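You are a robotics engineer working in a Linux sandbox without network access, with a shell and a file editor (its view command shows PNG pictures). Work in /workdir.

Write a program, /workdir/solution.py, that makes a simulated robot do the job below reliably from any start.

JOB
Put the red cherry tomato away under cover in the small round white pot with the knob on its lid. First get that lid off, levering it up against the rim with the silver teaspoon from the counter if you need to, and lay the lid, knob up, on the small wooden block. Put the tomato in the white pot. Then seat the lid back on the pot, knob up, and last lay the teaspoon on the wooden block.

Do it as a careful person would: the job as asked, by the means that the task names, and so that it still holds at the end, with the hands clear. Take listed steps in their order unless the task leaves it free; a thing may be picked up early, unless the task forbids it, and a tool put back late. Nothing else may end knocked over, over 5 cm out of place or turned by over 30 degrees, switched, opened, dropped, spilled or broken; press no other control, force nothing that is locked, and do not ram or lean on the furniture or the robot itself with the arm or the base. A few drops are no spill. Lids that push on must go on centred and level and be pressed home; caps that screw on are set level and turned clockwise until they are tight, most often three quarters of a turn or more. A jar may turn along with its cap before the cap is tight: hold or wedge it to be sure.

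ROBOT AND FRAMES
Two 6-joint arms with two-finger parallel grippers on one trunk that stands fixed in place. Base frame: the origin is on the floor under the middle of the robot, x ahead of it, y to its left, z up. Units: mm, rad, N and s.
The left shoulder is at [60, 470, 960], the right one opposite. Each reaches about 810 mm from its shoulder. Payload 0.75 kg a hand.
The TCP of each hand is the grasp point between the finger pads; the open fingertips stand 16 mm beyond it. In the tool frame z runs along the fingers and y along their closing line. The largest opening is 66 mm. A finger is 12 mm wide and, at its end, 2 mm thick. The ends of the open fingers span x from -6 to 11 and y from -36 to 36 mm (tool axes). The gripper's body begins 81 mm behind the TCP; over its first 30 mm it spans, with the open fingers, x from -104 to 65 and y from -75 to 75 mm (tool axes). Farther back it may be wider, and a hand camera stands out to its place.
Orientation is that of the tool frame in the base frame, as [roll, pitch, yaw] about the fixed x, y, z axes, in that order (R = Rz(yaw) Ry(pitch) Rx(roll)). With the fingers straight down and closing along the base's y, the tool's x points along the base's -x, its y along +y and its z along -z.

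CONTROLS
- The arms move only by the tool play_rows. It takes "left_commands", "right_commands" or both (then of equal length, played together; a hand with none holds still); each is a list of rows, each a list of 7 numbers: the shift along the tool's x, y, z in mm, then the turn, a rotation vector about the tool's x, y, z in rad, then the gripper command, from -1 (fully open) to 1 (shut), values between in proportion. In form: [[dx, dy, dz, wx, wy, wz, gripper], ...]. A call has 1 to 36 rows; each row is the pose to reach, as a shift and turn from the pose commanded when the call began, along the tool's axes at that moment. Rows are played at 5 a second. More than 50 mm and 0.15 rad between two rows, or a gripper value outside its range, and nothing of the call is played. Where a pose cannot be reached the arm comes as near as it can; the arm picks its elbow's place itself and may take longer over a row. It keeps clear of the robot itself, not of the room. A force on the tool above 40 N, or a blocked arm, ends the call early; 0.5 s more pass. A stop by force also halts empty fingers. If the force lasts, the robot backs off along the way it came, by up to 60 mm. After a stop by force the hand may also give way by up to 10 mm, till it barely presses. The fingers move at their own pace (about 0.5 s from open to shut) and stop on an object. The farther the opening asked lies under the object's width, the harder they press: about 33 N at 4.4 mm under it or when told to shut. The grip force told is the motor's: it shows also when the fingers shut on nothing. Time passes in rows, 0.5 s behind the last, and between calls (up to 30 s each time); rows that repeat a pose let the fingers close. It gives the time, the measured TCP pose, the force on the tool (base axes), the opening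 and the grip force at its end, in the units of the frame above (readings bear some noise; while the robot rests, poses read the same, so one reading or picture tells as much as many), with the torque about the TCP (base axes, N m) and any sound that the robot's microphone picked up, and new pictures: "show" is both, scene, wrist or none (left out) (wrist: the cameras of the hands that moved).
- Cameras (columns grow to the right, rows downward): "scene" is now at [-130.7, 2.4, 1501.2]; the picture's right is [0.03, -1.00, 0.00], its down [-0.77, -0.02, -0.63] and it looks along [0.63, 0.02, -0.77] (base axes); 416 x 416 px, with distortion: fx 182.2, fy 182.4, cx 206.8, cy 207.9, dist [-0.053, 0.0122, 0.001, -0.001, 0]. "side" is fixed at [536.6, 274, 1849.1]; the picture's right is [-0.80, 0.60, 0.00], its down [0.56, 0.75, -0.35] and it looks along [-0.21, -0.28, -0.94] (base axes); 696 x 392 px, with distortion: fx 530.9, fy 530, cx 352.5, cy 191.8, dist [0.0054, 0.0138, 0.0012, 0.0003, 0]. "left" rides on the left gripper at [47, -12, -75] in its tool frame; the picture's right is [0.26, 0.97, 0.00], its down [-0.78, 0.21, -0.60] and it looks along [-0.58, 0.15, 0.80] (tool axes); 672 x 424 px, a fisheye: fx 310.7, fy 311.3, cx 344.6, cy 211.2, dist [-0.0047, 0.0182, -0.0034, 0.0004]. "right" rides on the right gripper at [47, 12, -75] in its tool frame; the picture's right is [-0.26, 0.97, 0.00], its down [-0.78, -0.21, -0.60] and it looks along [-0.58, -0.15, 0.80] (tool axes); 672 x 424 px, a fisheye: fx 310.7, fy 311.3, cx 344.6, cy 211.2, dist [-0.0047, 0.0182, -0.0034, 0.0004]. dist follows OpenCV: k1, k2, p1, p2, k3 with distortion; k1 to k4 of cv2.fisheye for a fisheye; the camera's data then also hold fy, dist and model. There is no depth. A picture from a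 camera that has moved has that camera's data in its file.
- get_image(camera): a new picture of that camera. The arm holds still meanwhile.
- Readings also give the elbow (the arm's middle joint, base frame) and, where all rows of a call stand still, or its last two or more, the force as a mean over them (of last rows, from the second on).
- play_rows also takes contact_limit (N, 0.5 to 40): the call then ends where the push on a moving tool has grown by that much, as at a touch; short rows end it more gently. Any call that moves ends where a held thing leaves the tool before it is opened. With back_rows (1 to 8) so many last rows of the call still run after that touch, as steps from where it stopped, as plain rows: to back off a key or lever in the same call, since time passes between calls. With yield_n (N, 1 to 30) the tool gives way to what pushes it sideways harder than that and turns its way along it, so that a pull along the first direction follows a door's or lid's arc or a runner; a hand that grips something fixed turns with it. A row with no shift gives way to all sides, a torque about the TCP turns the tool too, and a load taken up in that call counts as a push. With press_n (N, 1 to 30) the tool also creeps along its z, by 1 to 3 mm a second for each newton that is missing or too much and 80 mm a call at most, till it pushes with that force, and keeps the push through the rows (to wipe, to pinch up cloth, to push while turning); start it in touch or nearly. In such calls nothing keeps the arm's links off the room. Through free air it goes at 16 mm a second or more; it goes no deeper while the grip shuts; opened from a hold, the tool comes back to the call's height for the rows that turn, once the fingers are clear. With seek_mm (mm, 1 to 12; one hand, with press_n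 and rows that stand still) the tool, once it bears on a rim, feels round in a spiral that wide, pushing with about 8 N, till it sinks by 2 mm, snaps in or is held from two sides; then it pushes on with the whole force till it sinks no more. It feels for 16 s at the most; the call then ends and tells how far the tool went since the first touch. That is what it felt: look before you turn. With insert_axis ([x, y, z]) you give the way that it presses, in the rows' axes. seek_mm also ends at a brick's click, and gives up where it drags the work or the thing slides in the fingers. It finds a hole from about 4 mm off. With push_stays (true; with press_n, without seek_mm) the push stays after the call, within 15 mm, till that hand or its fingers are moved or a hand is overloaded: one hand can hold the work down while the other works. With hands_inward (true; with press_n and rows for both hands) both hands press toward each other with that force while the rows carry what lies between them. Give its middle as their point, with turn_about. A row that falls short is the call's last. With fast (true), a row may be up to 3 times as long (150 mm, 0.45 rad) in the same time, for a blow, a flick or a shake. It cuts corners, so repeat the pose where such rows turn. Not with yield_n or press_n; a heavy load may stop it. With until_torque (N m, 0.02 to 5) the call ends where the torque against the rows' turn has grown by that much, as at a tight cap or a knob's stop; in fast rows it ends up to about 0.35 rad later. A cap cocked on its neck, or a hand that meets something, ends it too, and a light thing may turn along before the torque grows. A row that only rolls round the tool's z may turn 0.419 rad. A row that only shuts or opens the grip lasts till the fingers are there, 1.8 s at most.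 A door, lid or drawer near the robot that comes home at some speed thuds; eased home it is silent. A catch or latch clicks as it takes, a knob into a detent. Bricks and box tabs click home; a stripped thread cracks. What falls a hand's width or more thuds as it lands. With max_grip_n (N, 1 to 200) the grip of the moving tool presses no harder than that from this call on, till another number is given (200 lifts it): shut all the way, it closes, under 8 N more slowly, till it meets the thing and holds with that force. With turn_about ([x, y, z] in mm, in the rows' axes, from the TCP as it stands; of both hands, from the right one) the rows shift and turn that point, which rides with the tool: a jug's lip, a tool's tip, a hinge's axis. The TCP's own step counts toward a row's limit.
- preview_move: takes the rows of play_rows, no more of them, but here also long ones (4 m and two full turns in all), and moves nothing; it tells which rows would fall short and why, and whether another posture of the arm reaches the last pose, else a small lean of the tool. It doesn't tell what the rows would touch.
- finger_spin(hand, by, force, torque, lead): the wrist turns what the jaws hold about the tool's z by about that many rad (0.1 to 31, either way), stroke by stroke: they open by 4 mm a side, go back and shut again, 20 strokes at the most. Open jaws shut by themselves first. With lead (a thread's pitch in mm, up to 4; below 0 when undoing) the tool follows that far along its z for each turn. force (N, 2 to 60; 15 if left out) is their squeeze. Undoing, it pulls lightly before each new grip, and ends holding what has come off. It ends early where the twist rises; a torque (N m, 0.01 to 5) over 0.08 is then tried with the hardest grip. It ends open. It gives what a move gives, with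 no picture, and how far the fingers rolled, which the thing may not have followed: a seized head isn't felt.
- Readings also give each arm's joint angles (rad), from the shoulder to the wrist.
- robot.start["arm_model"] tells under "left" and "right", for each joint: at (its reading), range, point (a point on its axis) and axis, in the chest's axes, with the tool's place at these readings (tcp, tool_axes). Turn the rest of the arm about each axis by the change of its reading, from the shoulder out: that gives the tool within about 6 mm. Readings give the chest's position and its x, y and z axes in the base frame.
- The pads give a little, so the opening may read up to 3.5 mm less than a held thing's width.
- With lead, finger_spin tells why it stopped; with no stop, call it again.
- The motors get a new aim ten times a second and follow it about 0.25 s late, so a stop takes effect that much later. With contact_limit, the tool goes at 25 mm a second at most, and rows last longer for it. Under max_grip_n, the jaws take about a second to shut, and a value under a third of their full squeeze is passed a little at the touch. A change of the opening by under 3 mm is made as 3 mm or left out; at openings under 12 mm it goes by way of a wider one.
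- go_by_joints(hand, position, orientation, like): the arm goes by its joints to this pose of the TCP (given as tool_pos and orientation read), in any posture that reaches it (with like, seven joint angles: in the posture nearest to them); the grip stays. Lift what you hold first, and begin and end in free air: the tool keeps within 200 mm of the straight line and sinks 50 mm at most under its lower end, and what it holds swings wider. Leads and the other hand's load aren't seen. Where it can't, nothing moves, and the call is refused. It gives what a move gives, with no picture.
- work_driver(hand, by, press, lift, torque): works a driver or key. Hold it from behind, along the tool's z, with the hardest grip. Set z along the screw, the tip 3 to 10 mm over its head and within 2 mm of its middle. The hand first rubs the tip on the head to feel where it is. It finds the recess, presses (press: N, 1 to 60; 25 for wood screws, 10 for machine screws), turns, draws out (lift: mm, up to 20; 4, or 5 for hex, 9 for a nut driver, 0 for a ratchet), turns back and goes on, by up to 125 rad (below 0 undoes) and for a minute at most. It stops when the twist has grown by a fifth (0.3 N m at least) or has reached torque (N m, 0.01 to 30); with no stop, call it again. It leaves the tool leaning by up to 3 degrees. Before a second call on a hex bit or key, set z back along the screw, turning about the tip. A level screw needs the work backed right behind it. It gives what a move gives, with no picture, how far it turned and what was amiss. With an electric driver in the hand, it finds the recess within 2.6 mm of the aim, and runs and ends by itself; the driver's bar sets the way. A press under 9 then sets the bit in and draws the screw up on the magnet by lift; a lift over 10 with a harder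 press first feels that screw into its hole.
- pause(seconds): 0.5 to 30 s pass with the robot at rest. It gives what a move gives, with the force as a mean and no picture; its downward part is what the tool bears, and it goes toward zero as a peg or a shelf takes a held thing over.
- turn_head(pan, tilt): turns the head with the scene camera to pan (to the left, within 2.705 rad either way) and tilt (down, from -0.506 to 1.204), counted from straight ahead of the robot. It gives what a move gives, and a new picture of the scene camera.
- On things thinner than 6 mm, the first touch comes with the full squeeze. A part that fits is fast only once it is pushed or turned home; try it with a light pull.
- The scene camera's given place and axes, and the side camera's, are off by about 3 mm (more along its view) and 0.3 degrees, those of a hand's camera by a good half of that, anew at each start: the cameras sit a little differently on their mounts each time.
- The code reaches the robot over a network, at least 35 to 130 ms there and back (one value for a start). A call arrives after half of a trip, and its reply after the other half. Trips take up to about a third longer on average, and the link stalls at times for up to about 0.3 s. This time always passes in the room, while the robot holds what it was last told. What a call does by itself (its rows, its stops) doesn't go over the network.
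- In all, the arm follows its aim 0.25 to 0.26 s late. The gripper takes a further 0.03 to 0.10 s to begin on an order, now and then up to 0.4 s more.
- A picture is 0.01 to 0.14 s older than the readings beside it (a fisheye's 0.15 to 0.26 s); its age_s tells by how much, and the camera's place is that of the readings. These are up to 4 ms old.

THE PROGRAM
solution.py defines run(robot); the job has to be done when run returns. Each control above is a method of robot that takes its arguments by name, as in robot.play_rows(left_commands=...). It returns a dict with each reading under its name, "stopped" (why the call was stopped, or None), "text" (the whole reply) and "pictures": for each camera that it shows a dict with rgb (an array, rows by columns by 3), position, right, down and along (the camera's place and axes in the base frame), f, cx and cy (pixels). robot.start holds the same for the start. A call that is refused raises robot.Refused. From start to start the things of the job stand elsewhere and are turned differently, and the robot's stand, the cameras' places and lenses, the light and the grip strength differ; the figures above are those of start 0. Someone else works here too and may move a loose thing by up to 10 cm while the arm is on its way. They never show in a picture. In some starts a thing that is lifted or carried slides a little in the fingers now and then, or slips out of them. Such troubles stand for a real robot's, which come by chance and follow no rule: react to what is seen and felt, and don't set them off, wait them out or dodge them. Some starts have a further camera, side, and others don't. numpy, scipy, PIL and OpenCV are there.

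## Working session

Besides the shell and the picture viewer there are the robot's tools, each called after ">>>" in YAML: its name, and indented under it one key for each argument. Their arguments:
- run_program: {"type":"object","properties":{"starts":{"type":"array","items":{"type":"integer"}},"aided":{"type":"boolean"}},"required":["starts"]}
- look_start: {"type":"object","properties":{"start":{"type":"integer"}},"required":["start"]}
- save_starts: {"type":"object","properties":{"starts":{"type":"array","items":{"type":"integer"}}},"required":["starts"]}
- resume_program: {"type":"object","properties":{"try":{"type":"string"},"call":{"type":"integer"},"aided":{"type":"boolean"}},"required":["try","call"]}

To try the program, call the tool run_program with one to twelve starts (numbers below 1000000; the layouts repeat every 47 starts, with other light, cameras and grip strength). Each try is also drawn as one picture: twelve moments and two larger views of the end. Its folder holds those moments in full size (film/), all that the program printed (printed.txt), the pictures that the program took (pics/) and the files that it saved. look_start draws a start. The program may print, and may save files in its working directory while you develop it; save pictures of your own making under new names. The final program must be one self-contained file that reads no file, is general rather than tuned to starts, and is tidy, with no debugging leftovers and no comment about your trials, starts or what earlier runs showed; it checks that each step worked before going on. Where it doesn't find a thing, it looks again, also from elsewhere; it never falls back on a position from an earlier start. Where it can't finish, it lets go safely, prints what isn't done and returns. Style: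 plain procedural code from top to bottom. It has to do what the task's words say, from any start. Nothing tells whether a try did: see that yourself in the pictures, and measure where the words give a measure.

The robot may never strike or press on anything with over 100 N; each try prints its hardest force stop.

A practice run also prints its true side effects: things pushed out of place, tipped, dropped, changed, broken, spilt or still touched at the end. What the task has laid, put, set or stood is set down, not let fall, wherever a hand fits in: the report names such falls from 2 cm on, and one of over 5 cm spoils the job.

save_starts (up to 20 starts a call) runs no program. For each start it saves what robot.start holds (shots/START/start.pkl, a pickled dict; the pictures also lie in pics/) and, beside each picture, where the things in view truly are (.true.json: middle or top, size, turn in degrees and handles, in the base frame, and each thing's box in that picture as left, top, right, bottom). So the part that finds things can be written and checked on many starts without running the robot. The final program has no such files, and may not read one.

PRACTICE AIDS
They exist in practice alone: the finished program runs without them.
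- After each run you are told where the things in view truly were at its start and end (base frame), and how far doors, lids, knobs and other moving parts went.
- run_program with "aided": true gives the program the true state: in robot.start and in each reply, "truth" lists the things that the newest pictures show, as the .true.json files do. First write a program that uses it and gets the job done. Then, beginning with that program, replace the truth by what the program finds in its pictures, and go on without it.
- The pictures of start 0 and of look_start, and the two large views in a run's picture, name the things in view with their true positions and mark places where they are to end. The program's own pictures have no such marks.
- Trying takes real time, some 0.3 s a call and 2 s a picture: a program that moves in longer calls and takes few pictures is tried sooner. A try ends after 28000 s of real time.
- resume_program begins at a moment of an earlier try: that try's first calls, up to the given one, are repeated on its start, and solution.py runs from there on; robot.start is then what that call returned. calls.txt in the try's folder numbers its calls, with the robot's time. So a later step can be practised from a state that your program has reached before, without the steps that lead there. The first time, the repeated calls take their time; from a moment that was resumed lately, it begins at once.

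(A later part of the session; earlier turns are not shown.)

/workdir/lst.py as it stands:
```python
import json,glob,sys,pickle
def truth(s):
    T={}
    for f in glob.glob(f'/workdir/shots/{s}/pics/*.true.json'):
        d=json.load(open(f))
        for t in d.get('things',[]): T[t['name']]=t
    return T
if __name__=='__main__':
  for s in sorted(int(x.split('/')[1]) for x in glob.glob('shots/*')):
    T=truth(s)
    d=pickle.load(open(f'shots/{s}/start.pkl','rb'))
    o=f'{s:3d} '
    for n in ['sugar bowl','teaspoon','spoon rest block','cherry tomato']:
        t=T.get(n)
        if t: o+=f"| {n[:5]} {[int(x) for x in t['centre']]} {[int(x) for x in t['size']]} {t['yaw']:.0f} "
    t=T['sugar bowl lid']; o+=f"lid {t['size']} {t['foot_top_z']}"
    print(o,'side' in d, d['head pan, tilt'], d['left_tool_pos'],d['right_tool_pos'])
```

```bash
cd /workdir; cat src/p3.py
```

```text
# ---------------------------------------------------------------- looking for things

WORK_CENTRE = np.array([490.0, -40.0, COUNTER])
WORK_REACH = (260, 500)


def over_block(point, margin):
    origin, rotation = pose_of("block")
    return bool(np.all(abs((point - origin) @ rotation)[:2] < np.array(ROOM["block"][0][:2]) - margin))


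def nearer_hand(name):
    return min(HANDS, key=lambda hand: length(pose_of(name)[0] - SHOULDERS[hand]))


def points_of(name):
    origin, rotation = pose_of(name)
    return origin + np.concatenate(shape(name)) @ rotation.T


def share_in_view(view, name):
    points = outline(shape(name), pose_of(name), view["eye"], 60)[0]
    return sample(free_pixels(view, name), project(view, points)[None]).mean()


def sight(view, name):
    """True if the picture shows the thing at or close by its known place."""
    if askew(name, pose_of(name)):
        fitted = fit(view, name, pose_of(name), np.diag([8, 8, 8, 0.1, 0.1, 0.1]) ** 2)
        return bool(fitted) and fitted["quality"] > 0.55 and learn(view, name, fitted)
    centre = pose_of(name)[0]
    fitted = spot(view, name, centre, (20, 20))
    return bool(fitted) and (learn(view, name, fitted) or learn_anew(view, name, fitted, centre[2]))


def may_lean(view, name, pose):
    """True if the thing meets another in the picture, so that it might just as well be leaning on that."""
    points = outline(shape(name), pose, view["eye"], 60)[0]
    rays = (view["eye"] - points) / (view["eye"] - points)[:, 2:]
    return name in FALLEN and min(clearance(points + height * rays, [name]) for height in (0, 20, 40, 65)) < 3


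def seek(view, name):
    """True if the picture shows the thing somewhere on the block or the counter."""
    if name in STATE["poses"] and askew(name, pose_of(name)):
        return False
    if name in GRIPS and "block" in STATE["poses"]:
        top = raised(pose_of("block"), BLOCK_HEIGHT)[0]
        fitted = spot(view, name, top, (70, 70))
        if fitted and over_block(fitted["pose"][0], 0) and learn_anew(view, name, fitted, top[2]):
            return True
    if name in STATE["poses"]:
        fitted = spot(view, name, np.r_[pose_of(name)[0][:2], COUNTER], (130, 130))
    else:
        fitted = spot(view, name, WORK_CENTRE, WORK_REACH)
    return bool(fitted) and not may_lean(view, name, fitted["pose"]) and learn_anew(view, name, fitted, COUNTER)


def survey(view, wanted):
    """Updates the things that the picture shows, and searches it for the wanted ones; gives the names seen."""
    shares = {name: share_in_view(view, name) for name in STATE["poses"] if name != "crock"}
    seen = [name for name in sorted(shares, key=shares.get, reverse=True) if sight(view, name)]
    for name in THINGS:
        if name not in seen and (name in wanted or shares.get(name, 0) > 0.6) and seek(view, name):
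            seen.append(name)
    return seen


def front_edge(view):
    """How far ahead the dark counter begins, as it shows against the light drawers under it."""
    ahead = pose_of("pot")[0][0] - np.arange(50, 280, 2)
    strip = lattice(ahead, np.arange(-300, 300, 4), [COUNTER - COUNTER_THICKNESS]).reshape(len(ahead), -1, 3)
    grey = sample(view["colour"], project(view, strip)).mean(2)
    return ahead[np.median(grey[4:] - grey[:-4], 1).argmax() + 2]


def views_around():
    """Pictures of the work place, from one viewpoint after another."""
    if STATE["held"]:
        put_aside()
    for hand in HANDS:
        park(hand)
    yield take_view("scene")
    for name in ("pot", "block"):
        if name in STATE["poses"]:
            yield take_view(hover_over(name))
    for hand in HANDS:
        park(other_than(hand))
        for swing in (0.3, 0.75, 1.1):
            yaw = -np.sign(SHOULDERS[hand][1]) * swing
            travel(hand, (SHOULDERS[hand] + about_z(yaw) @ [400, 0, 170], pointing(yaw, 0)))
            yield take_view(hand)


def find_fallen(views, name):
    """True if the pictures from several viewpoints agree on how the thing lies."""
    for view in views:
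        calibrate(view)
    agreement, pose = spot_fallen(views, name, (pose_of("pot")[0] + pose_of("block")[0]) / 2)
    if agreement < 0.7:
        return False
    if askew(name, pose):
        lies_at(name, pose, [4, 4, 4, 0.05, 0.05, 0.05])
    else:
        stands_at(name, pose, COUNTER + BLOCK_HEIGHT * (pose[0][2] > COUNTER + 20))
    return True


def find(name):
    """Makes sure that the thing's place is known, searching the whole work place if it is not."""
    if name in STATE["poses"] or name == STATE["held"] or name == "lid" and STATE["covered"]:
        return
    views = []
    for view in views_around():
        if name in survey(view, [] if name == "lid" else [name]):
            return
        views.append(view)
    found = name in FALLEN and find_fallen(views, name)
    if name == "lid":
        # White on white does not show: a lid that lies nowhere else is felt for on the pot.
        STATE["covered"] = not found
    elif not found:
        raise RuntimeError(f"cannot find the {name}")


def look(hand, name):
    """Updates all that the hand's camera shows; gives how far the named thing is from where it was."""
    name = "pot" if name == "lid" and STATE["covered"] else name
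    before = pose_of(name)
    view = take_view(hand)
    if STATE["held"]:
        check_hold(view)
    if name not in survey(view, [name]) and share_in_view(view, name) > 0.4:
        if name == "lid" or name not in survey(take_view("scene"), [name]):
            del STATE["poses"][name]
            raise RuntimeError(f"the {name} is not where it was")
    after = pose_of(name)
    return length(after[0] - before[0]) + (50 * length(after[1][:, 0] - before[1][:, 0]) if name in HALF_TURNS else 0)


def viewpoint(hand, points, share, options):
    """Of (cost, pose) options, the free pose that is cheap and shows the hand's camera this share of the points."""
    view = take_view(hand)
    free = free_pixels(view, None)

    def worth(option):
        eye, axes = compose(option[1], view["mount"])
        shown = sample(free, project({**view, "eye": eye, "axes": axes}, points)[None]).mean()
        return min(shown, share) - option[0]

    for _, pose in sorted(options, key=worth, reverse=True):
        if in_range(joints_for(hand, *pose)) and room_at(hand, pose) > 20:
            return pose
    raise RuntimeError(f"the {hand} hand has no place to look from")


def check_hold(view):
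    """Makes sure that the thing is still in the fingers, and measures how it sits there."""
    name, hand = STATE["held"], STATE["holder"]
    if opening(hand) < GRIPS[name]["widths"][0]:
        raise RuntimeError(f"the {name} has slipped out of the fingers")
    guess, (position, rotation) = pose_of(name), view["tool"]
    play = carry_over(guess[0] - position - rotation @ pad_point(name)) @ np.kron(np.eye(2), rotation)
    covariance = play @ np.diag(GRIPS[name]["play"]) ** 2 @ play.T
    fitted = fit(view, name, guess, covariance)
    if fitted and fitted["quality"] > 0.55:
        STATE["in_hand"] = compose(inverse(view["tool"]), fitted["pose"])


def hover_over(name):
    """Takes the nearer hand's camera as steeply over the thing as the arm allows; gives that hand."""
    top = raised(pose_of(name), POT_HEIGHT)[0]
    hand = nearer_hand(name)
    yaw, options = outward(hand, top), []
    for lean, roll, slant, aside in np.radians(
            lattice(range(0, 60, 10), range(-90, 91, 45), range(0, 41, 8), (-15, 0, 15))):
        rotation = pointing(yaw, lean) @ about_z(roll)
        ray = unit(about_z(yaw) @ [np.tan(slant), np.tan(aside), -1])
        options.append((2 * (1 + ray[2]) + 0.1 * lean + 0.03 * abs(roll),
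                        (top - 160 * ray - rotation @ [47, 0, -75], rotation)))
    park(other_than(hand))
    travel(hand, viewpoint(hand, top + lathe([(POT_MOUTH, 0), (POT_MOUTH / 2, 0)]), 0.9, options))
    return hand


def tomato_in_pot():
    """True if a look down into the open pot shows something red there."""
    for _ in range(3):
        hand = hover_over("pot")
        if look(hand, "pot") < 15:
            break
    view = take_view(hand)
    outside = np.ones_like(view["free"])
    blank_out(outside, view, pose_of("pot")[0] + lathe([(POT_MOUTH, POT_HEIGHT)]))
    red, green, blue = view["colour"][outside == 0].T
    return np.sum(red > 1.6 * np.maximum(green, blue) + 10) > 100


# ---------------------------------------------------------------- choosing how to hold a thing

# For each thing: the grip's height over its foot and depth along the fingers, the gap of the open
# fingers, the squeeze, the openings that mean a hold, and how it may shift and turn between the pads.
GRIPS = {
    "lid": {"height": 31.5, "depth": 8, "gap": 48, "force": 25, "widths": (7, 23),
            "play": (3, 1.5, 3, 0.08, 0.15, 0.08)},
    "tomato": {"height": 13.6, "depth": 7, "gap": 52, "force": 4, "widths": (22, 35),
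               "play": (4, 1.5, 4, 0.01, 0.01, 0.01)},
    "spoon": {"height": 2, "depth": 17, "gap": 30, "force": 25, "widths": (2.5, 20),
              "play": (4, 1.5, 3, 0.08, 0.12, 0.08)},
}
HOPELESS = 10


def pad_point(name):
    return np.array([2.0, 0.0, GRIPS[name]["depth"]])


def holds_of(name, pose):
    """Ways to hold the thing, as (cost, the tool's pose in the frame that frame_of gives)."""
    def pinch(point, rotation):
        position = point - rotation @ pad_point(name)
        if name == "spoon":
            position[2] = -(FINGER_POINTS @ rotation[2]).min()
        return position, rotation

    if name == "spoon":
        return [(abs(along) / 40 + 4 * abs(skew), pinch(along * np.eye(3)[0], pointing(end + skew, lean)))
                for end, skew, lean in np.radians(lattice((0, 180), (0, -25, 25), range(-35, 56, 5)))
                for along in (0, 18, -25, -50)]
    middle = GRIPS[name]["height"] * UP
    if not askew(name, pose):
        return [(0, pinch(middle, pointing(swing, lean)))
                for swing, lean in np.radians(lattice((0, 20, -20, 40, -40, 65, -65, 90, -90), range(0, 56, 5)))]
    by_knob = [(lean / 3, pinch(middle, pointing(swing, lean)))
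               for swing, lean in np.radians(lattice(range(0, 360, 15), range(0, 91, 10)))]
    by_rim = [(lean / 3, pinch(about_z(swing) @ [-28, 0, 7], pointing(swing, lean) @ about_z(roll)))
              for swing, lean, roll in np.radians(lattice(range(0, 360, 15), (110, 125), (-90, 90)))]
    return by_knob + by_rim


def frame_of(name, pose, hand):
    """The thing's pose; a round thing is turned about its axis so that x points away from the shoulder."""
    if name == "spoon":
        return pose
    axis = pose[1][:, 2] if askew(name, pose) else UP
    return pose[0], turn(np.arccos(axis[2]) * unit(np.cross(UP, axis))) @ about_z(outward(hand, pose[0]))


def hold_pose(name, hand, hold):
    return compose(frame_of(name, pose_of(name), hand), hold)


def strain(hand, pose, name, ignore):
    """How awkward the pose is for the arm; infinite where it is out of reach or touches something."""
    q = joints_for(hand, *pose)
    if not in_range(q):
        return np.inf
    points = np.concatenate([hand_points(shifted(pose, [0, 0, -back]), GRIPS[name]["gap"]) for back in (0, 30)])
    room = clearance(points, ignore)
    if room < 1 or points[:, 2].min() < COUNTER - 2 or pose[0][2] + (BODY_POINTS @ pose[1][2]).min() < COUNTER + 8:
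        return np.inf
    return (np.pi - tilt(pose[1]) + 0.15 * abs(q[3]) + 0.1 * abs(q[5]) + 3 * max(0, 0.75 - q[2])
            + 0.05 * max(0, 20 - room) + 0.5 * max(0, 6 - room))


def easiest(hand, options, name, ignore):
    """The best of (cost, pose) options once the strain is added to their costs."""
    return min(((cost + strain(hand, pose, name, ignore), pose) for cost, pose in options), key=lambda o: o[0])


def goal_poses(name, goal, hand, in_hand):
    """The tool's (cost, pose) options that bring the held thing onto the block, or onto or into the pot."""
    origin, rotation = pose_of(goal)
    if name == "tomato":
        # The fingers go as far into the pot's mouth as they fit, which is less the more they lean.
        yaw, leans = outward(hand, origin), np.radians(np.arange(0, 55, 3))
        return [(0, (origin + about_z(yaw) @ [2 + 7 * np.sin(lean), 0, POT_HEIGHT]
                     + pointing(yaw, lean) @ [-2, 0, 46 * np.cos(lean) - 26], pointing(yaw, lean))) for lean in leans]
    place = origin + (BLOCK_HEIGHT if goal == "block" else LID_SEAT) * UP
    yaws = [(0, yaw) for yaw in np.radians(np.arange(0, 360, 15))]
    if name == "spoon":
        yaws = [(off ** 2, end + off) for end, off in np.radians(lattice((0, 180), range(-27, 28, 9)))]
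    return [(cost, compose((place, rotation @ about_z(yaw)), inverse(in_hand))) for cost, yaw in yaws]


def strain_across(name, hand, hold):
    """How awkward the hold is for a stopover on the other hand's side of the counter."""
    places = lattice([STATE["front"] + 50], SHOULDERS[other_than(hand)][1] * np.arange(0.1, 0.35, 0.05), [COUNTER])
    place = next((place for place in places if clearance(place[None], [name]) > 40), places[0])
    options = [(0, compose((place, about_z(yaw)), hold)) for yaw in np.radians(np.arange(0, 360, 30))]
    return min(3, easiest(hand, options, name, THINGS)[0])


def choose_hold(name, pose, goal, hands=HANDS):
    """The easiest hold as (cost, hand, hold), if possible one that also reaches the goal."""
    ignore, options = [name], []
    if name == "lid" and STATE["covered"]:
        ignore.append("pot")
    if name != "lid" and pose[0][2] > COUNTER + 30 and not askew(name, pose):
        ignore.append("block")
    for hand, (cost, hold) in product(hands, holds_of(name, pose)):
        tool = compose(frame_of(name, pose, hand), hold)
        failures = sum(failed[:2] == (name, hand) and np.sum(failed[2] * hold[1]) > 2.75 for failed in STATE["failed"])
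        options.append((cost + failures + strain(hand, tool, name, ignore), hand, hold))
    best = (np.inf, None, None)
    for cost, hand, hold in sorted(options, key=lambda option: option[0]):
        if cost < best[0]:
            onward = easiest(hand, goal_poses(name, goal, hand, inverse(hold)), name, (name, goal))[0]
            if onward == np.inf:
                hopeless = hand == nearer_hand(goal) and not askew(name, pose)
                onward = strain_across(name, hand, hold) + (HOPELESS if hopeless else 2.5)
            best = min(best, (cost + onward, hand, hold), key=lambda option: option[0])
    return best


def resting_places():
    """Free spots on the counter for the held thing, as (strain, its pose, the tool's pose).

    A thing that is held from too far aside to be set level is set on its far edge, and sinks from there.
    """
    name, hand = STATE["held"], STATE["holder"]
    fingers = STATE["in_hand"][1][2]
    tipped = about_y(max(0, np.arccos(-fingers[2]) - 1)) @ about_z(-heading(fingers))
    tips = hand_points(compose(resting(name, 0 * UP, tipped), inverse(STATE["in_hand"])), GRIPS[name]["gap"])
    level = COUNTER - min(0, tips[:, 2].min())
    points, options = np.concatenate(SHAPES[name])[::3], []
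    for place in lattice(STATE["front"] + np.r_[30:70:10, 70:230:20], np.arange(-160, 260, 20), [level]):
        fitting = []
        for yaw in np.radians(np.arange(0, 360, 15)):
            pose = resting(name, place, about_z(yaw) @ tipped)
            foot = place + points @ about_z(yaw - heading(fingers)).T
            tool = compose(pose, inverse(STATE["in_hand"]))
            margin = foot[:, 0].min() - STATE["front"]
            if margin > 12 and in_range(joints_for(hand, *tool)) and clearance(foot) > 15:
                fitting.append((strain(hand, tool, name, ()) + max(0, 1 - margin / 40), pose, tool))
        options += sorted(fitting, key=lambda option: option[0])[:None if name == "spoon" else 1]
    options = [option for option in options if option[0] < np.inf]
    if not options:
        raise RuntimeError(f"there is no free spot for the {name}")
    return options


def stopover(name, goal):
    """The tool's pose that rests the held thing on a free spot from where a new hold reaches the goal."""
    hand, rated = nearer_hand(goal), []
    for cost, pose, tool in sorted(resting_places(), key=lambda o: o[0] + length(o[1][0] - SHOULDERS[hand]) / 150):
        rated.append((cost + choose_hold(name, pose, goal, [hand])[0], tool))
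        if sum(total < HOPELESS for total, _ in rated) == 15:
            break
    return min(rated, key=lambda option: option[0])[1]


# ---------------------------------------------------------------- picking up and putting down

def approach(name, goal):
    """Brings an open hand close to the thing, looking on the way; gives the hand and its pose for the grip."""
    for _ in range(5):
        cost, hand, hold = choose_hold(name, pose_of(name), goal)
        if cost == np.inf:
            raise RuntimeError(f"no hand can reach the {name}")
        STATE["trying"] = (name, hand, hold[1])
        park(other_than(hand))
        set_fingers(hand, GRIPS[name]["gap"])
        travel(hand, backed_off(hand, hold_pose(name, hand, hold)))
        if look(hand, name) < 25:
            travel(hand, shifted(hold_pose(name, hand, hold), [0, 0, -35]))
            if look(hand, name) < 8:
                return hand, hold_pose(name, hand, hold)
    raise RuntimeError(f"the {name} does not stay in its place")


def backed_off(hand, pose):
    """A free pose behind this one, from which the hand's camera shows what lay between the fingers."""
    poses = [within_reach(hand, raised(shifted(pose, [37, 0, -100]), height)) for height in range(0, 101, 20)]
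    return next((pose for pose in poses if room_at(hand, pose) > 20), poses[-1])


def squared_up(pose, grasp):
    """The spoon's pose once the closing pads have turned it parallel to themselves."""
    pad = shifted(grasp, pad_point("spoon"))[0]
    twist = about_z((heading(grasp[1][:, 1]) - heading(pose[1][:, 0])) % np.pi - np.pi / 2)
    return pad + twist @ (pose[0] - pad), twist @ pose[1]


def pick_up(name, goal):
    grip, (hand, grasp) = GRIPS[name], approach(name, goal)
    pose = frame_of(name, pose_of(name), hand)
    if name == "spoon":
        touch_down(hand, grasp, 4)
        pose = squared_up(pose, grasp)
    else:
        settle(hand, grasp, 2.5)
    set_fingers(hand, 0, grip["force"])
    STATE["poses"].pop(name, None)
    STATE["covered"] &= name != "lid"
    if not grip["widths"][0] < opening(hand) < grip["widths"][1]:
        raise RuntimeError(f"the fingers have missed the {name}")
    back = inverse(true_pose(hand))
    centring = compose(back, shifted(grasp, pad_point(name)))[0] * [0, 1, 0]
    origin, rotation = compose(back, pose)
    STATE.update(held=name, holder=hand, in_hand=(origin - centring, rotation), trying=None)
    go(hand, raised(true_pose(hand), 25))
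    check_hold(take_view(hand))


def over(pose):
    """Where the hand waits just before it brings its load to the pose."""
    return raised(shifted(pose, [0, 0, -35]) if STATE["held"] == "tomato" else pose, 22)


def line_up(name, goal):
    """Looks at the goal from beside it and from over it; gives the tool's pose there, or None if out of reach."""
    hand = STATE["holder"]

    def target():
        cost, pose = easiest(hand, goal_poses(name, goal, hand, STATE["in_hand"]), name, (goal,))
        return pose if cost < np.inf else None

    for _ in range(5):
        if target() is None:
            return None
        (position, rotation), here = over(target()), true_pose(hand)[0]
        offsets = lattice((-130, -100, -70, 0, 70), (-125, -70, -35, 0, 35, 70, 125), (0, 15, 40))
        spots = position + offsets @ about_z(heading(-rotation[:, 0])).T
        # The load stays low, on a short way, and well back from the counter's edge.
        detours = (length(spots - here) + length(spots - position) + 3 * offsets[:, 2]
                   + 8 * np.maximum(0, STATE["front"] + 95 - spots[:, 0]))
        options = [(detour / 600, (position, rotation)) for detour, position in zip(detours, spots)]
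        travel(hand, viewpoint(hand, points_of(goal), 0.8 if (name, goal) == ("lid", "pot") else 0.4, options))
        if look(hand, goal) < 30 and target() is not None:
            travel(hand, over(target()))
            if look(hand, goal) < 8:
                return target()
    raise RuntimeError(f"the {goal} does not stay in its place")


def let_go(hand, name):
    """Opens the fingers and draws the hand back to where its camera shows the thing."""
    set_fingers(hand, GRIPS[name]["gap"])
    STATE["held"] = None
    start = true_pose(hand)
    go(hand, shifted(start, [0, 0, -25]))
    travel(hand, backed_off(hand, start))


def set_down(pose, floor):
    """Rests the held thing on the floor, lets go of it and looks at it."""
    name, hand = STATE["held"], STATE["holder"]
    touch_down(hand, pose, 4)
    stands_at(name, pose_of(name), floor)
    if floor > COUNTER:
        may_have_shifted("block")
    let_go(hand, name)
    look(hand, name)


def put_aside(pose=None):
    """Rests the held thing on the counter, at the nearest free spot unless the tool's pose is given."""
    hand = STATE["holder"]
    if pose is None:
        pose = min(resting_places(), key=lambda option: option[0] + length(option[2][0] - true_pose(hand)[0]) / 100)[2]
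    travel(hand, raised(pose, 22))
    set_down(pose, COUNTER)


def bring(name, goal):
    """Takes the thing over its goal, changing holds on the counter if need be; gives the tool's pose at the goal."""
    for _ in range(4):
        for thing in ("pot", goal, name):
            find(thing)
        if not STATE["held"]:
            pick_up(name, goal)
        pose = line_up(name, goal)
        if pose is not None:
            return pose
        put_aside(stopover(name, goal))
    raise RuntimeError(f"no hand can bring the {name} to the {goal}")


def may_have_shifted(name):
    stands_at(name, pose_of(name), COUNTER, doubt=6)


# ---------------------------------------------------------------- the steps of the job

def take_stock(_):
    """Finds the things on the counter, and the counter's front edge."""
    find("pot")
    view = take_view("scene")
    STATE["front"] = front_edge(view)
    survey(view, ["block", "tomato", "spoon", "crock"])
    for name in ("block", "tomato", "spoon"):
        find(name)


def lay_on_block(name):
    set_down(bring(name, "block"), COUNTER + BLOCK_HEIGHT)
    origin = pose_of(name)[0]
    if origin[2] < COUNTER + 20 or not over_block(origin, 25):
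        raise RuntimeError(f"the {name} does not lie well on the block")


def put_in_pot(name):
    may_have_shifted("pot")
    if name not in STATE["poses"] and not STATE["held"] and tomato_in_pot():
        return
    pose = bring(name, "pot")
    hand, way_out = STATE["holder"], over(pose)
    go(hand, pose)
    set_fingers(hand, opening(hand) + 7)
    STATE["held"] = None
    go(hand, way_out)
    may_have_shifted("pot")
    if not tomato_in_pot():
        raise RuntimeError("the tomato is not to be seen in the pot")


def lid_from_seat():
    return pose_of("lid")[0] - pose_of("pot")[0] - LID_SEAT * UP


def look_under_lid():
    """Measures the held lid, and the flanks of the pot that show beside it, in one close picture."""
    view = take_view(STATE["holder"])
    check_hold(view)
    fitted = fit(view, "pot", pose_of("pot"), np.diag([4, 4, 1, 0.006, 0.006, 0.5]) ** 2, least_share=0.06)
    stands_at("pot", fitted["pose"] if fitted and fitted["quality"] > 0.45 else pose_of("pot"), COUNTER, doubt=6)


def lower_lid():
    """Lowers the lid level over the pot's mouth, step by step; true if it has gone in."""
    hand, aim = STATE["holder"], pose_of("pot")[0] + LID_SEAT * UP
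    level = about_z(heading(pose_of("lid")[1][:, 0]))
    for height in (18, 14, 10, 6, 1, -6):
        go(hand, compose((aim + height * UP, level), inverse(STATE["in_hand"])))
        if height < 2 and lid_from_seat()[2] > 5.5:
            return False
        aim = aim - 0.6 * lid_from_seat() * [1, 1, 0]
    look_under_lid()
    return abs(lid_from_seat()[2]) < 2.5


def lid_is_cocked(hand):
    """True if a look from aside shows the lid leaning on the pot's rim."""
    knob = raised(pose_of("lid"), GRIPS["lid"]["height"])[0]
    travel(hand, backed_off(hand, (knob, pointing(outward(hand, knob), 0.75))))
    look(hand, "pot")
    view, seat = take_view(hand), pose_of("lid")
    STATE["covered"] = False
    fitted = fit(view, "lid", seat, np.diag([2, 2, 4, 0.08, 0.08, 0.5]) ** 2, least_share=0.06)
    STATE["covered"] = True
    return bool(fitted) and tilt(fitted["pose"][1]) > 0.06


def seat_on_pot(name):
    bring(name, "pot")
    hand = STATE["holder"]
    for _ in range(4):
        look_under_lid()
        if lower_lid():
            break
        go(hand, raised(true_pose(hand), 18))
    else:
        raise RuntimeError("the lid has not gone into the pot's mouth")
    STATE["covered"] = True
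    let_go(hand, name)
    if lid_is_cocked(hand):
        raise RuntimeError("the lid is not level on the pot")


def recover():
    """Lifts the hands off whatever they touch, and notes a thing that is no longer held."""
    name = STATE["held"]
    if name and opening(STATE["holder"]) < GRIPS[name]["widths"][0]:
        STATE["held"] = None
    for hand in HANDS:
        STATE["covariance"][slot(hand), slot(hand)] += np.diag(0.2 * OFFSET_SPREAD) ** 2
        if true_pose(hand)[0][2] < 1120:
            if not STATE["held"] and STATE["grips"][hand] == 1:
                set_fingers(hand, opening(hand) + 20)
            go(hand, raised(true_pose(hand), 35))
        anchor(hand, *tool_pose(hand, read_joints(hand)))
    STATE["upset"] = False


def withdraw(_):
    if STATE["held"]:
        put_aside()
    for hand in HANDS:
        park(hand)


STEPS = [(take_stock, None, "finding the things"),
         (lay_on_block, "lid", "laying the lid on the block"),
         (put_in_pot, "tomato", "putting the tomato in the pot"),
         (seat_on_pot, "lid", "seating the lid on the pot"),
         (lay_on_block, "spoon", "laying the teaspoon on the block")]


def attempt(step, name, words):
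    """Tries a step until it has worked, or has failed too often."""
    for _ in range(6):
        try:
            if STATE["upset"]:
                recover()
            step(name)
            return True
        except Exception as trouble:
            if STATE["trying"]:
                STATE["failed"].append(STATE["trying"])
            STATE.update(upset=True, trying=None)
            print(f"{words}: {trouble}")
    return False


def run(robot):
    begin(robot)
    steps = list(STEPS)
    while steps and attempt(*steps[0]):
        steps.pop(0)
    attempt(withdraw, None, "taking the hands away")
    for _, _, words in steps:
        print("not done:", words)
```

```bash
cd /workdir; cat dev/dbg.py; cat dev/build.sh; ls dev runs; cat dev/mock.py | head -150
```

```text
# ======================================================== development logging
import pickle as _pickle, copy as _copy, time as _time, traceback as _tb
np.set_printoptions(suppress=True, linewidth=220)
_NM = {'pot': 'sugar bowl', 'block': 'spoon rest block', 'tomato': 'cherry tomato', 'spoon': 'teaspoon', 'crock': 'salt crock', 'lid': 'sugar bowl lid'}
_D = {'views': [], 'truth': {}, 'calls': 0, 'moves': []}
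_F = open('dbg.txt', 'w')
def dbg(*a):
    print(f"[{_D['calls']:3d}]", *a, file=_F, flush=True)

class _Robot:
    def __init__(self, robot):
        self._r = robot; self.start = robot.start; self.Refused = robot.Refused; self._t(robot.start)
    def _t(self, r):
        for x in r.get('truth') or []: _D['truth'][x['name']] = x
    def __getattr__(self, n):
        f = getattr(self._r, n)
        def g(**kw):
            r = f(**kw); _D['calls'] += 1; self._t(r)
            if r.get('stopped'): dbg('   STOPPED', r['stopped'], '|', r['text'][:300].replace('\n', ' '))
            for k in r:
                if 'sound' in k and r[k]: dbg('   SOUND', r[k])
            return r
        return g

def _wrap(name, before=None, after=None):
    f = globals()[name]
    def g(*a, **k):
        if before: before(*a, **k)
        r = f(*a, **k)
        if after: after(r, *a, **k)
        return r
    globals()[name] = g

def _snap():
    return _copy.deepcopy({k: ({a: b for a, b in v.items() if a not in ('pictures', 'truth', 'arm_model')} if k == 'readings' else v) for k, v in STATE.items() if k != 'robot'})

def _tv(view, camera):
    view['id'] = len(_D['views'])
    pic = {k: view[k] for k in ('position', 'right', 'down', 'along', 'f', 'fy', 'cx', 'cy', 'dist', 'model')}
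    _D['views'].append({'camera': camera, 'pic': pic, 'png': cv2.imencode('.png', np.asarray(view['rgb']))[1], 'state': _snap(), 'truth': _copy.deepcopy(_D['truth']), 'fits': [], 'call': _D['calls']})
    dbg(f"VIEW {view['id']} {camera}", *( [true_pose(camera)[0].round(1), f"lean {180-np.degrees(tilt(true_pose(camera)[1])):.0f}"] if camera in HANDS else []))
_wrap('take_view', after=_tv)

def _terr(name, pose):
    t = _D['truth'].get(_NM[name])
    if not t: return ''
    c = pose[0] + pose[1] @ [0, 0, t['size'][2] / 2 if name != 'spoon' else 3.5]
    o = f"err {(c - t['centre']).round(1)}" + (f" tt{t['tilt']}" if t.get('tilt') else '')
    if name in HALF_TURNS: o += f" {(np.degrees(heading(pose[1][:,0]))-t['yaw']+90*HALF_TURNS[name])%(180*HALF_TURNS[name])-90*HALF_TURNS[name]:.0f}deg"
    return o

def _draw(view, name, pose, ok):
    if 'id' in view:
        _D['views'][view['id']]['fits'].append((name, project(view, outline(shape(name), pose, view['eye'], 90)[0]), ok))

def _learn(r, view, name, fitted):
    _draw(view, name, STATE['poses'][name] if r else fitted['pose'], r)
    dbg(f"   {name:6s} q{fitted['quality']:.2f} s{fitted['share']:.2f} at {STATE['poses'][name][0].round(1)}", _terr(name, STATE['poses'][name]), '' if r else 'REJECTED')
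_wrap('learn', after=_learn)

def _fit(r, *a, **k):
    _D['fit'] = r
_wrap('fit', after=_fit)

def _hold(r, view):
    n = STATE['held']; f = _D['fit']; _draw(view, n, pose_of(n), True)
    g = compose(STATE['in_hand'], (GRIPS[n]['height'] * UP, np.eye(3)))[0]
    dbg(f"   HOLD {n}", f and f"q{f['quality']:.2f} s{f['share']:.2f}", 'grip pt', g.round(1), 'up', STATE['in_hand'][1][:, 2].round(3), f"tilt {np.degrees(tilt(pose_of(n)[1])):.1f}", 'at', pose_of(n)[0].round(1), _terr(n, pose_of(n)), 'w', opening(STATE['holder']))
_wrap('check_hold', after=_hold)

def _follow(r, hand, path, step):
    p = tool_pose(hand, path[-1])[0]; R = STATE['readings']
    e = (true_joints(hand) - path[-1]) * 1000
    dbg(f"  move {hand} n{len(path)} to {p.round(1)} e {(true_pose(hand)[0]-p).round(1)} dq {e.round().astype(int)} s {STATE['senses'][hand].astype(int)} F {np.round(R[hand+'_ft_force'])}")
    _D['moves'].append((hand, read_joints(hand), STATE['aims'][hand].copy(), STATE['senses'][hand].copy(), path[-1] - STATE['offsets'][hand][:6], len(path), True, STATE['held']))
_wrap('follow', after=_follow)
_wrap('set_fingers', after=lambda r, hand, gap, force=25: dbg(f"  fingers {hand} {gap:.0f} -> {opening(hand)} f {STATE['readings'][hand+'_grip_force']}"))
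_wrap('tomato_in_pot', after=lambda r: dbg('IN POT', r))
_wrap('stopover', after=lambda r, *a: dbg('STOPOVER', r[0].round()))
def _choose(r, name, pose, goal, hands=None):
    if hands or r[1] is None: return
    t = compose(frame_of(name, pose, r[1]), r[2])
    dbg('CHOOSE', name, goal, f"{r[0]:.2f}", r[1], f"lean {180-np.degrees(tilt(r[2][1])):.0f} world {180-np.degrees(tilt(t[1])):.0f} pad", shifted(r[2], pad_point(name))[0].round(), 'q', joints_for(r[1], *t).round(2))
_wrap('choose_hold', after=_choose)
_wrap('spot_fallen', after=lambda r, v, name, c: dbg('FALLEN', name, f"{r[0]:.2f}", r[1] and (r[1][0].round(), round(np.degrees(tilt(r[1][1]))), _terr(name, r[1]), _D['truth'][_NM[name]].get('tilt'))))
for _n in ('pick_up', 'line_up', 'set_down', 'put_aside', 'views_around', 'recover', 'feel_around', 'touch_down', 'seat_on_pot', 'put_in_pot'):
    if _n in globals(): _wrap(_n, before=lambda *a, _n=_n: dbg(_n.upper(), *[x for x in a if isinstance(x, (str, list))][:2]))

_run = run
def run(robot):
    t0 = _time.process_time()
    try:
        _run(_Robot(robot))
    except Exception:
        dbg(_tb.format_exc()); print(_tb.format_exc()[-600:])
    finally:
        dbg('END', STATE['readings'].get('clock'), 'cpu', round(_time.process_time() - t0), {h: (STATE['offsets'][h] * ([1000] * 6 + [1] * 3)).round() for h in HANDS})
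        _D.pop('fit', None)
        _pickle.dump(_D, open('log.pkl', 'wb'))

_print = print
def print(*a, **k):
    _print(*a, **k)
    if not k: dbg('PRINT', *a)
    import sys
    e = sys.exc_info()[1]
    if not k and e is not None and type(e) is not RuntimeError: dbg(_tb.format_exc()); _print('BUG Error', repr(e)[:200])
#!/bin/bash
cd /workdir
if [ "$1" = final ]; then cat src/p1.py src/p2.py src/p3.py > solution.py; else cat src/p1.py src/p2.py src/p3.py dev/dbg.py > solution.py; fi
python3 -c "import ast;ast.parse(open('/workdir/solution.py').read())" && wc -l solution.py
dev:
akin.py
an1.py
an2.py
an3.py
an4.py
an5.py
base.py
build.sh
cam.py
close.py
cock.py
collect.py
creep.py
dbg.py
depth.py
drop.py
drop2.py
drop3.py
e1.py
e2.py
e3.py
feas.py
feas2.py
feas3.py
jn.py
jn2.py
kin.py
lag.py
lag2.py
lidtest.py
mock.py
mont.py
plot.py
seat.py
sheet.py
slides.py
spoonq.py
stations.py
t.py
tv1.py
tv2.py
vis.py
x1.py
x2.py

runs:
002_start0
003_start0
004_start0
004_start2
004_start3
004_start5
005_start0
006_start0
007_start0
008_start0
008_start1
008_start12
008_start2
008_start4
008_start9
009_start10
009_start14
009_start16
009_start17
009_start3
009_start4
009_start6
009_start7
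010_start10
010_start14
010_start16
010_start17
010_start3
010_start4
010_start6
010_start7
011_start11
011_start13
011_start15
011_start18
011_start19
011_start2
011_start47
011_start5
011_start53
011_start56
011_start59
011_start8
012_start15
013_start100
013_start101
013_start102
013_start103
013_start104
013_start106
013_start94
013_start95
013_start96
013_start97
013_start98
013_start99
014_start101
014_start102
014_start103
014_start104
014_start95
014_start96
014_start98
014_start99
015_start0
015_start104
015_start15
015_start95
016_start0
016_start104
016_start15
016_start95
017_start0
017_start104
017_start15
017_start95
018_start141
018_start143
018_start144
018_start145
018_start147
018_start148
018_start153
018_start156
019_start141
020_start141
021_start141
022_start141
023_start143
023_start145
023_start147
023_start150
023_start153
023_start158
024_start20
024_start21
024_start22
024_start23
024_start24
024_start25
024_start26
024_start27
024_start28
024_start29
m0
m1
m10
m11
m12
m13
m14
m15
m16
m17
m18
m19
m2
m3
m4
m5
m6
m7
m8
m9
"""Kinematic stand-in for the robot, to exercise the program's logic offline.  usage: mock.py starts [seed] [trouble]"""
import sys,os,time,pickle,types,traceback; sys.path.insert(0,'/workdir')
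import numpy as np, cv2
from lst import truth
from scipy.spatial.transform import Rotation
SRC=''.join(open(f'/workdir/src/{p}.py').read() for p in ('p1','p2','p3'))
G=types.ModuleType('g'); exec(SRC,G.__dict__)
NM={'pot':'sugar bowl','block':'spoon rest block','tomato':'cherry tomato','spoon':'teaspoon','crock':'salt crock','lid':'sugar bowl lid'}
COL={'pot':(245,245,245),'lid':(250,250,250),'block':(232,190,120),'tomato':(200,52,25),'spoon':(190,190,197),'crock':(200,25,35)}
class Refused(Exception): pass
class Mock:
    Refused=Refused
    def __init__(s,start,seed,trouble):
        s.rng=r=np.random.default_rng(seed); s.trouble=trouble; d=pickle.load(open(f'/workdir/shots/{start%20}/start.pkl','rb')); T=truth(start%20)
        s.P={n:(np.r_[T[NM[n]]['centre'][:2],915.],G.about_z(np.radians(T[NM[n]]['yaw']))) for n in NM if NM[n] in T}
        s.P.setdefault('crock',(s.P['pot'][0]+[160,-210,0],np.eye(3)))
        if start>=100:
            q=np.random.default_rng(start); pot=np.array([q.uniform(405,575),q.uniform(0,135),915.])
            if pot[0]>520: pot[1]=q.uniform(0,80)
            s.P={'pot':(pot,np.eye(3)),'crock':(pot+[160,-210,0],np.eye(3))}
            for n,lo,hi,c in(('block',(-75,138),(40,225),25),('spoon',(-115,-182),(-43,-37),28),('tomato',(-90,-400),(70,-114),30)):
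                while 1:
                    p=(pot+np.r_[q.uniform(lo,hi),0],G.about_z(q.uniform(0,6.28))); pts=p[0]+np.concatenate(G.SHAPES[n])@p[1].T
                    G.STATE.update(poses=s.P,held=None,covered=False)
                    if G.clearance(pts)>c and pts[:,0].min()>pot[0]-165 and p[0][0]<560: s.P[n]=p; break
        s.P['lid']=(s.P['pot'][0]+[0,0,58],np.eye(3)); s.P0=dict(s.P); s.front=min(s.P['pot'][0][0]-115,s.P['spoon'][0][0]-28,s.P['tomato'][0][0]-30)
        s.off={h:r.normal(size=6)*G.OFFSET_SPREAD[:6]*.8 for h in G.HANDS}
        G.STATE['readings']=d; s.q={h:G.read_joints(h) for h in G.HANDS}; s.aim=dict(s.q); s.w={h:66. for h in G.HANDS}
        s.cam={c:{k:v for k,v in p.items() if k!='rgb'} for c,p in d['pictures'].items()}; s.size={c:np.asarray(p['rgb']).shape for c,p in d['pictures'].items()}
        s.mount={h:G.compose(G.inverse(G.tool_pose(h,s.q[h])),(np.array(s.cam[h]['position']),np.array([s.cam[h][k] for k in('right','down','along')]).T)) for h in G.HANDS}
        s.held=None; s.clock=0; s.events=[]; s.moved=0; s.slips=0; s.start=s.reply(); s.start['pictures']={}
    def tool(s,h): return G.tool_pose(h,s.q[h]+s.off[h])
    def reply(s,stopped=None):
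        o={'stopped':stopped,'clock':round(s.clock,1),'text':''}
        for h in G.HANDS:
            a=(s.q[h]-[0,.1965,-.1965,0,0,0])*([-1,1,1,-1,1,-1] if h=='left' else np.ones(6))
            o.update({h+'_joint angles':np.insert(a,2,0).round(3).tolist(),h+'_gripper_width':s.w[h],h+'_ft_force':[0,0,0],h+'_grip_force':0})
        o['truth']=[{'name':NM[n],'size':[0,0,2*z],'centre':p[0]+p[1][:,2]*z,'yaw':np.degrees(G.heading(p[1][:,0]))} for n,p in s.P.items() for z in [3.5 if n=='spoon' else 0]]
        return o
    def floor(s,n,p):
        d=G.length((p-s.P['pot'][0])[:2]); l=abs((p-s.P['block'][0])@s.P['block'][1])
        if n=='tomato' and d<34 and not s.covered(): return 923
        if n=='lid' and d<25: return 973 if d<3 else 980
        return 955 if l[0]<70 and l[1]<40 else 915
    def covered(s): return G.length(s.P['lid'][0]-s.P['pot'][0]-[0,0,58])<10
    def drop(s,slip=False):
        n=s.held[1]; p,R=s.P[n]; s.held=None; p=p.copy()
        if slip and n=='tomato' and s.floor(n,p)!=923: p[:2]+=s.rng.normal(size=2)*30; p[0]=max(p[0],s.P0['spoon'][0][0]-40)
        z=s.floor(n,p); d=(p-s.P['pot'][0])*[1,1,0]; need={'lid':86,'tomato':61,'spoon':60}[n]
        if z in(915,955) and G.length(d)<need: p=p+G.unit(d)*(need-G.length(d)); z=s.floor(n,p)
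        if z==973: p[:2]=s.P['pot'][0][:2]
        if z==923: p[:2]=s.P['pot'][0][:2]+14*G.unit(s.rng.normal(size=2))
        if p[2]-z>(45 if z==923 else 20) or slip: s.events.append(f"{'slip' if slip else 'FALL'} {n} {p[2]-z:.0f}->{z}")
        s.P[n]=(np.r_[p[:2],z],G.about_z(G.heading(R[:,0]))); 
    def move(s,h,aim):
        s.aim[h]=aim; q0=s.q[h]
        s.q[h]=np.clip(q0,aim-G.friction_lag(aim,np.ones(6)),aim-G.friction_lag(aim,-np.ones(6))) 
        for _ in range(40):
            t=s.tool(h); low=G.hand_points(t,s.w[h])[:,2].min()-915
            if s.held and s.held[0]==h:
                n=s.held[1]; s.P[n]=G.compose(t,s.held[2]); low=min(low,s.P[n][0][2]-s.floor(n,s.P[n][0])+(9 if n=='tomato' else 0))
            if low>-.2: break
            s.q[h]=s.q[h]-[0,.001,0,0,0,0]
        G.STATE.update(poses={k:v for k,v in s.P.items() if k in('pot','block','crock')},held=None,covered=False)
        if G.clearance(G.hand_points(t,s.w[h])+[0,0,4],('pot',) if s.w[h]<40 and G.length((t[0]-s.P['pot'][0])[:2])<35 else ())==0 and 'BUMP' not in s.events[-1:]: s.events.append('BUMP'); s.bump=(h,t[0].round().tolist(),float(s.w[h]),s.held and s.held[1],round(s.clock))
        return G.length(s.q[h]-q0)>1e-3
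    def play_rows(s,left_commands=None,right_commands=None,max_grip_n=None):
        h='left' if left_commands else 'right'; rows=np.array(left_commands or right_commands); base=G.tool_pose(h,s.aim[h]); last=np.zeros(7)
        assert 1<=len(rows)<=36
        for row in rows:
            if G.length(row[:3]-last[:3])>50 or G.length(G.turn_vector(G.turn(last[3:6]).T@G.turn(row[3:6])))>.15: raise Refused('row too long')
            last=row
        for row in rows:
            s.clock+=.2; moving=s.move(h,G.joints_for(h,*G.compose(base,(row[:3],G.turn(row[3:6]))))); w=33*(1-row[6]); t=s.tool(h)
            mine=s.held and s.held[0]==h
            if mine and w>s.w[h]: s.drop()
            elif mine:
                if moving and s.slips<2 and s.P[s.held[1]][0][2]>s.floor(s.held[1],t[0])+10 and s.rng.random()<s.trouble*.012:
                    s.drop(True); s.slips+=1; s.w[h]=0.; s.aim[h]=s.q[h]; return s.reply('the held thing left the tool')
                continue
            elif w<s.w[h]:
                for n,wd in(('lid',18.5),('tomato',27.5),('spoon',9.5)):
                    g=(s.P[n][0]+G.GRIPS[n]['height']*G.UP-t[0])@t[1]
                    if w<wd<s.w[h] and (abs(g[0]-2)<8 or n=="spoon" and abs(((t[0]+17*t[1][:,2]-s.P[n][0])@s.P[n][1])[1])<8 and abs(((t[0]+17*t[1][:,2]-s.P[n][0])@s.P[n][1])[0])<65) and (n=='spoon' or abs(g[1])<s.w[h]/2) and (t[0][2]+17*t[1][2,2]-s.P[n][0][2]<8 if n=="spoon" else 0<g[2]<16):
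                        s.P[n]=G.squared_up(s.P[n],t) if n=='spoon' else s.P[n]; g=(s.P[n][0]+G.GRIPS[n]['height']*G.UP-t[0])@t[1]; s.P[n]=(s.P[n][0]-g[1]*t[1][:,1],s.P[n][1]); s.held=(h,n,G.compose(G.inverse(t),s.P[n])); w=wd
            s.w[h]=w
            if moving and s.moved<2 and s.rng.random()<s.trouble*.002: s.shove()
        s.clock+=.7
        return s.reply()
    def shove(s):
        n=s.rng.choice(['pot','block','tomato','spoon']); d=np.r_[s.rng.uniform(-70,70,2),0]
        if s.P[n][0][2]!=915 or s.held and s.held[1]==n or min(G.length(s.tool(h)[0]-s.P[n][0]-e) for h in G.HANDS for e in(0,d))<130: return
        G.STATE.update(poses={k:v for k,v in s.P.items() if k!=n and v[0][2]==915},held=None,covered=False)
        pts=s.P[n][0]+d+np.concatenate(G.SHAPES[n])@s.P[n][1].T
        if G.clearance(pts)<15 or pts[:,0].min()<s.P0['spoon'][0][0]-70 or pts[:,1].max()>340: return
        for k in ('lid','tomato','spoon'):
            if k!=n and not(s.held and s.held[1]==k) and s.P[k][0][2]in{'pot':(923,973),'block':(955,)}.get(n,()): s.P[k]=(s.P[k][0]+d,s.P[k][1])
        s.P[n]=(s.P[n][0]+d,s.P[n][1]); s.moved+=1; s.events.append(f'moved {n} {d[:2].round()}')
    def go_by_joints(s,hand,position,orientation):
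        s.move(hand,G.joints_for(hand,np.array(position),Rotation.from_euler('xyz',orientation).as_matrix())); s.clock+=2; return s.reply()
    def get_image(s,camera):
        c=dict(s.cam[camera]); v={'dist':np.zeros(5),'model':'radial','fy':c['f'],**c}
        if camera in G.HANDS:
            e,A=G.compose(G.tool_pose(camera,s.q[camera]),s.mount[camera]); c.update(position=e,right=A[:,0],down=A[:,1],along=A[:,2])
            v['eye'],v['axes']=G.compose(s.tool(camera),s.mount[camera])
        else: v['eye'],v['axes']=np.array(c['position'])+[2,-2,1],np.array([c['right'],c['down'],c['along']]).T
        H,W,_=s.size[camera]; im=np.full((2*H,2*W,3),(60,65,62),np.uint8); items=[]
        def px(p): return ((G.project(v,p)+.25)*2*16).clip(-3e4,6e4).astype(np.int32)
        if camera=='scene': cv2.fillConvexPoly(im,cv2.convexHull(px(G.lattice((150,s.front),np.arange(-400,400,50),[879]))),(170,170,170),cv2.LINE_AA,4)
        def add(pts,col,d=None):
            if ((pts-v['eye'])@v['axes'][:,2]).min()>1: items.append((d or G.length(pts.mean(0)-v['eye']),px(pts),col))
        for n,(p,R) in s.P.items():
            d=G.length(p-v['eye'])-(p[2]-915)*2
            if n=='tomato' and p[2]==923: continue
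            for part in G.SHAPES[n]:
                if n in('block','spoon'):
                    hull=part[G.ConvexHull(part).vertices] if 0 else part; part=np.concatenate([part,G.fill(part[::max(1,len(part)//12)],6)])
                add(p+part@R.T,COL[n],d)
            if n=='pot':
                add(p+G.lathe([(34.5,65)]),(175,175,175),d-.1)
                t=s.P['tomato'][0]+[0,0,13.6]; k=(980-t[2])/(v['eye'][2]-t[2]+1e-9); m=t+k*(v['eye']-t)
                if t[2]==936.6 and G.length((m-p)[:2])<36: add(s.P['tomato'][0]+G.SHAPES['tomato'][0],COL['tomato'],d-.2)
        for h in G.HANDS:
            t=s.tool(h)
            for part in G.FINGER:
                for f in G.both_fingers(G.fill(part,4),s.w[h]): add(t[0]+f@t[1].T,(45,45,45),-500 if h==camera else None)
        for d,p,col in sorted(items,key=lambda i:-i[0]): cv2.fillConvexPoly(im,cv2.convexHull(p),col,cv2.LINE_AA,4)
        c['rgb']=cv2.GaussianBlur(cv2.resize(im,(W,H),interpolation=cv2.INTER_AREA),(3,3),.6); s.clock+=.2
        return {**s.reply(),'pictures':{camera:c}}
    def verdict(s):
        z={n:float(s.P[n][0][2]) for n in('lid','tomato','spoon')}
        return 'OK  ' if z=={'lid':973,'tomato':923,'spoon':955} and not s.held else f'FAIL {z}'
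if __name__=='__main__':
    seed=int(sys.argv[2]) if len(sys.argv)>2 else 0; trouble=float(sys.argv[3]) if len(sys.argv)>3 else 0
    for st in eval(f'np.r_[{sys.argv[1]}]'):
        os.makedirs(f'/tmp/mock/m{st}',exist_ok=True); os.chdir(f'/tmp/mock/m{st}')
        M=types.ModuleType('m'); out=[]; M.print=lambda *a,**k: print(*a,**k) if k else out.append(' '.join(map(str,a)))
        exec(compile(SRC+open('/workdir/dev/dbg.py').read()+(open(os.environ['EXTRA']).read() if 'EXTRA' in os.environ else ''),'solution.py','exec'),M.__dict__)
        r=Mock(st,seed*100+st,trouble); t0=time.time(); M.run(r)
        out=[o for o in out if 'held thing left' not in o]
        if r.events[-1:]==['BUMP'] and r.bump[2]==30 and r.bump[3] is None and r.events.count('BUMP')==1: r.events.pop(); r.bump=''
        if r.verdict()[0]=='O' and not out and not any(e[:4] in('BUMP','FALL') for e in r.events): print(st,end=' ',flush=True); os.remove('log.pkl'); continue
        print(); print(st,r.verdict(),f'{r.clock:.0f}s real {time.time()-t0:.0f}',r.events,getattr(r,'bump',''),[o[-330:] if 'Error' in o else o.split(': ',1)[-1][-45:] for o in out][:8],flush=True)
```

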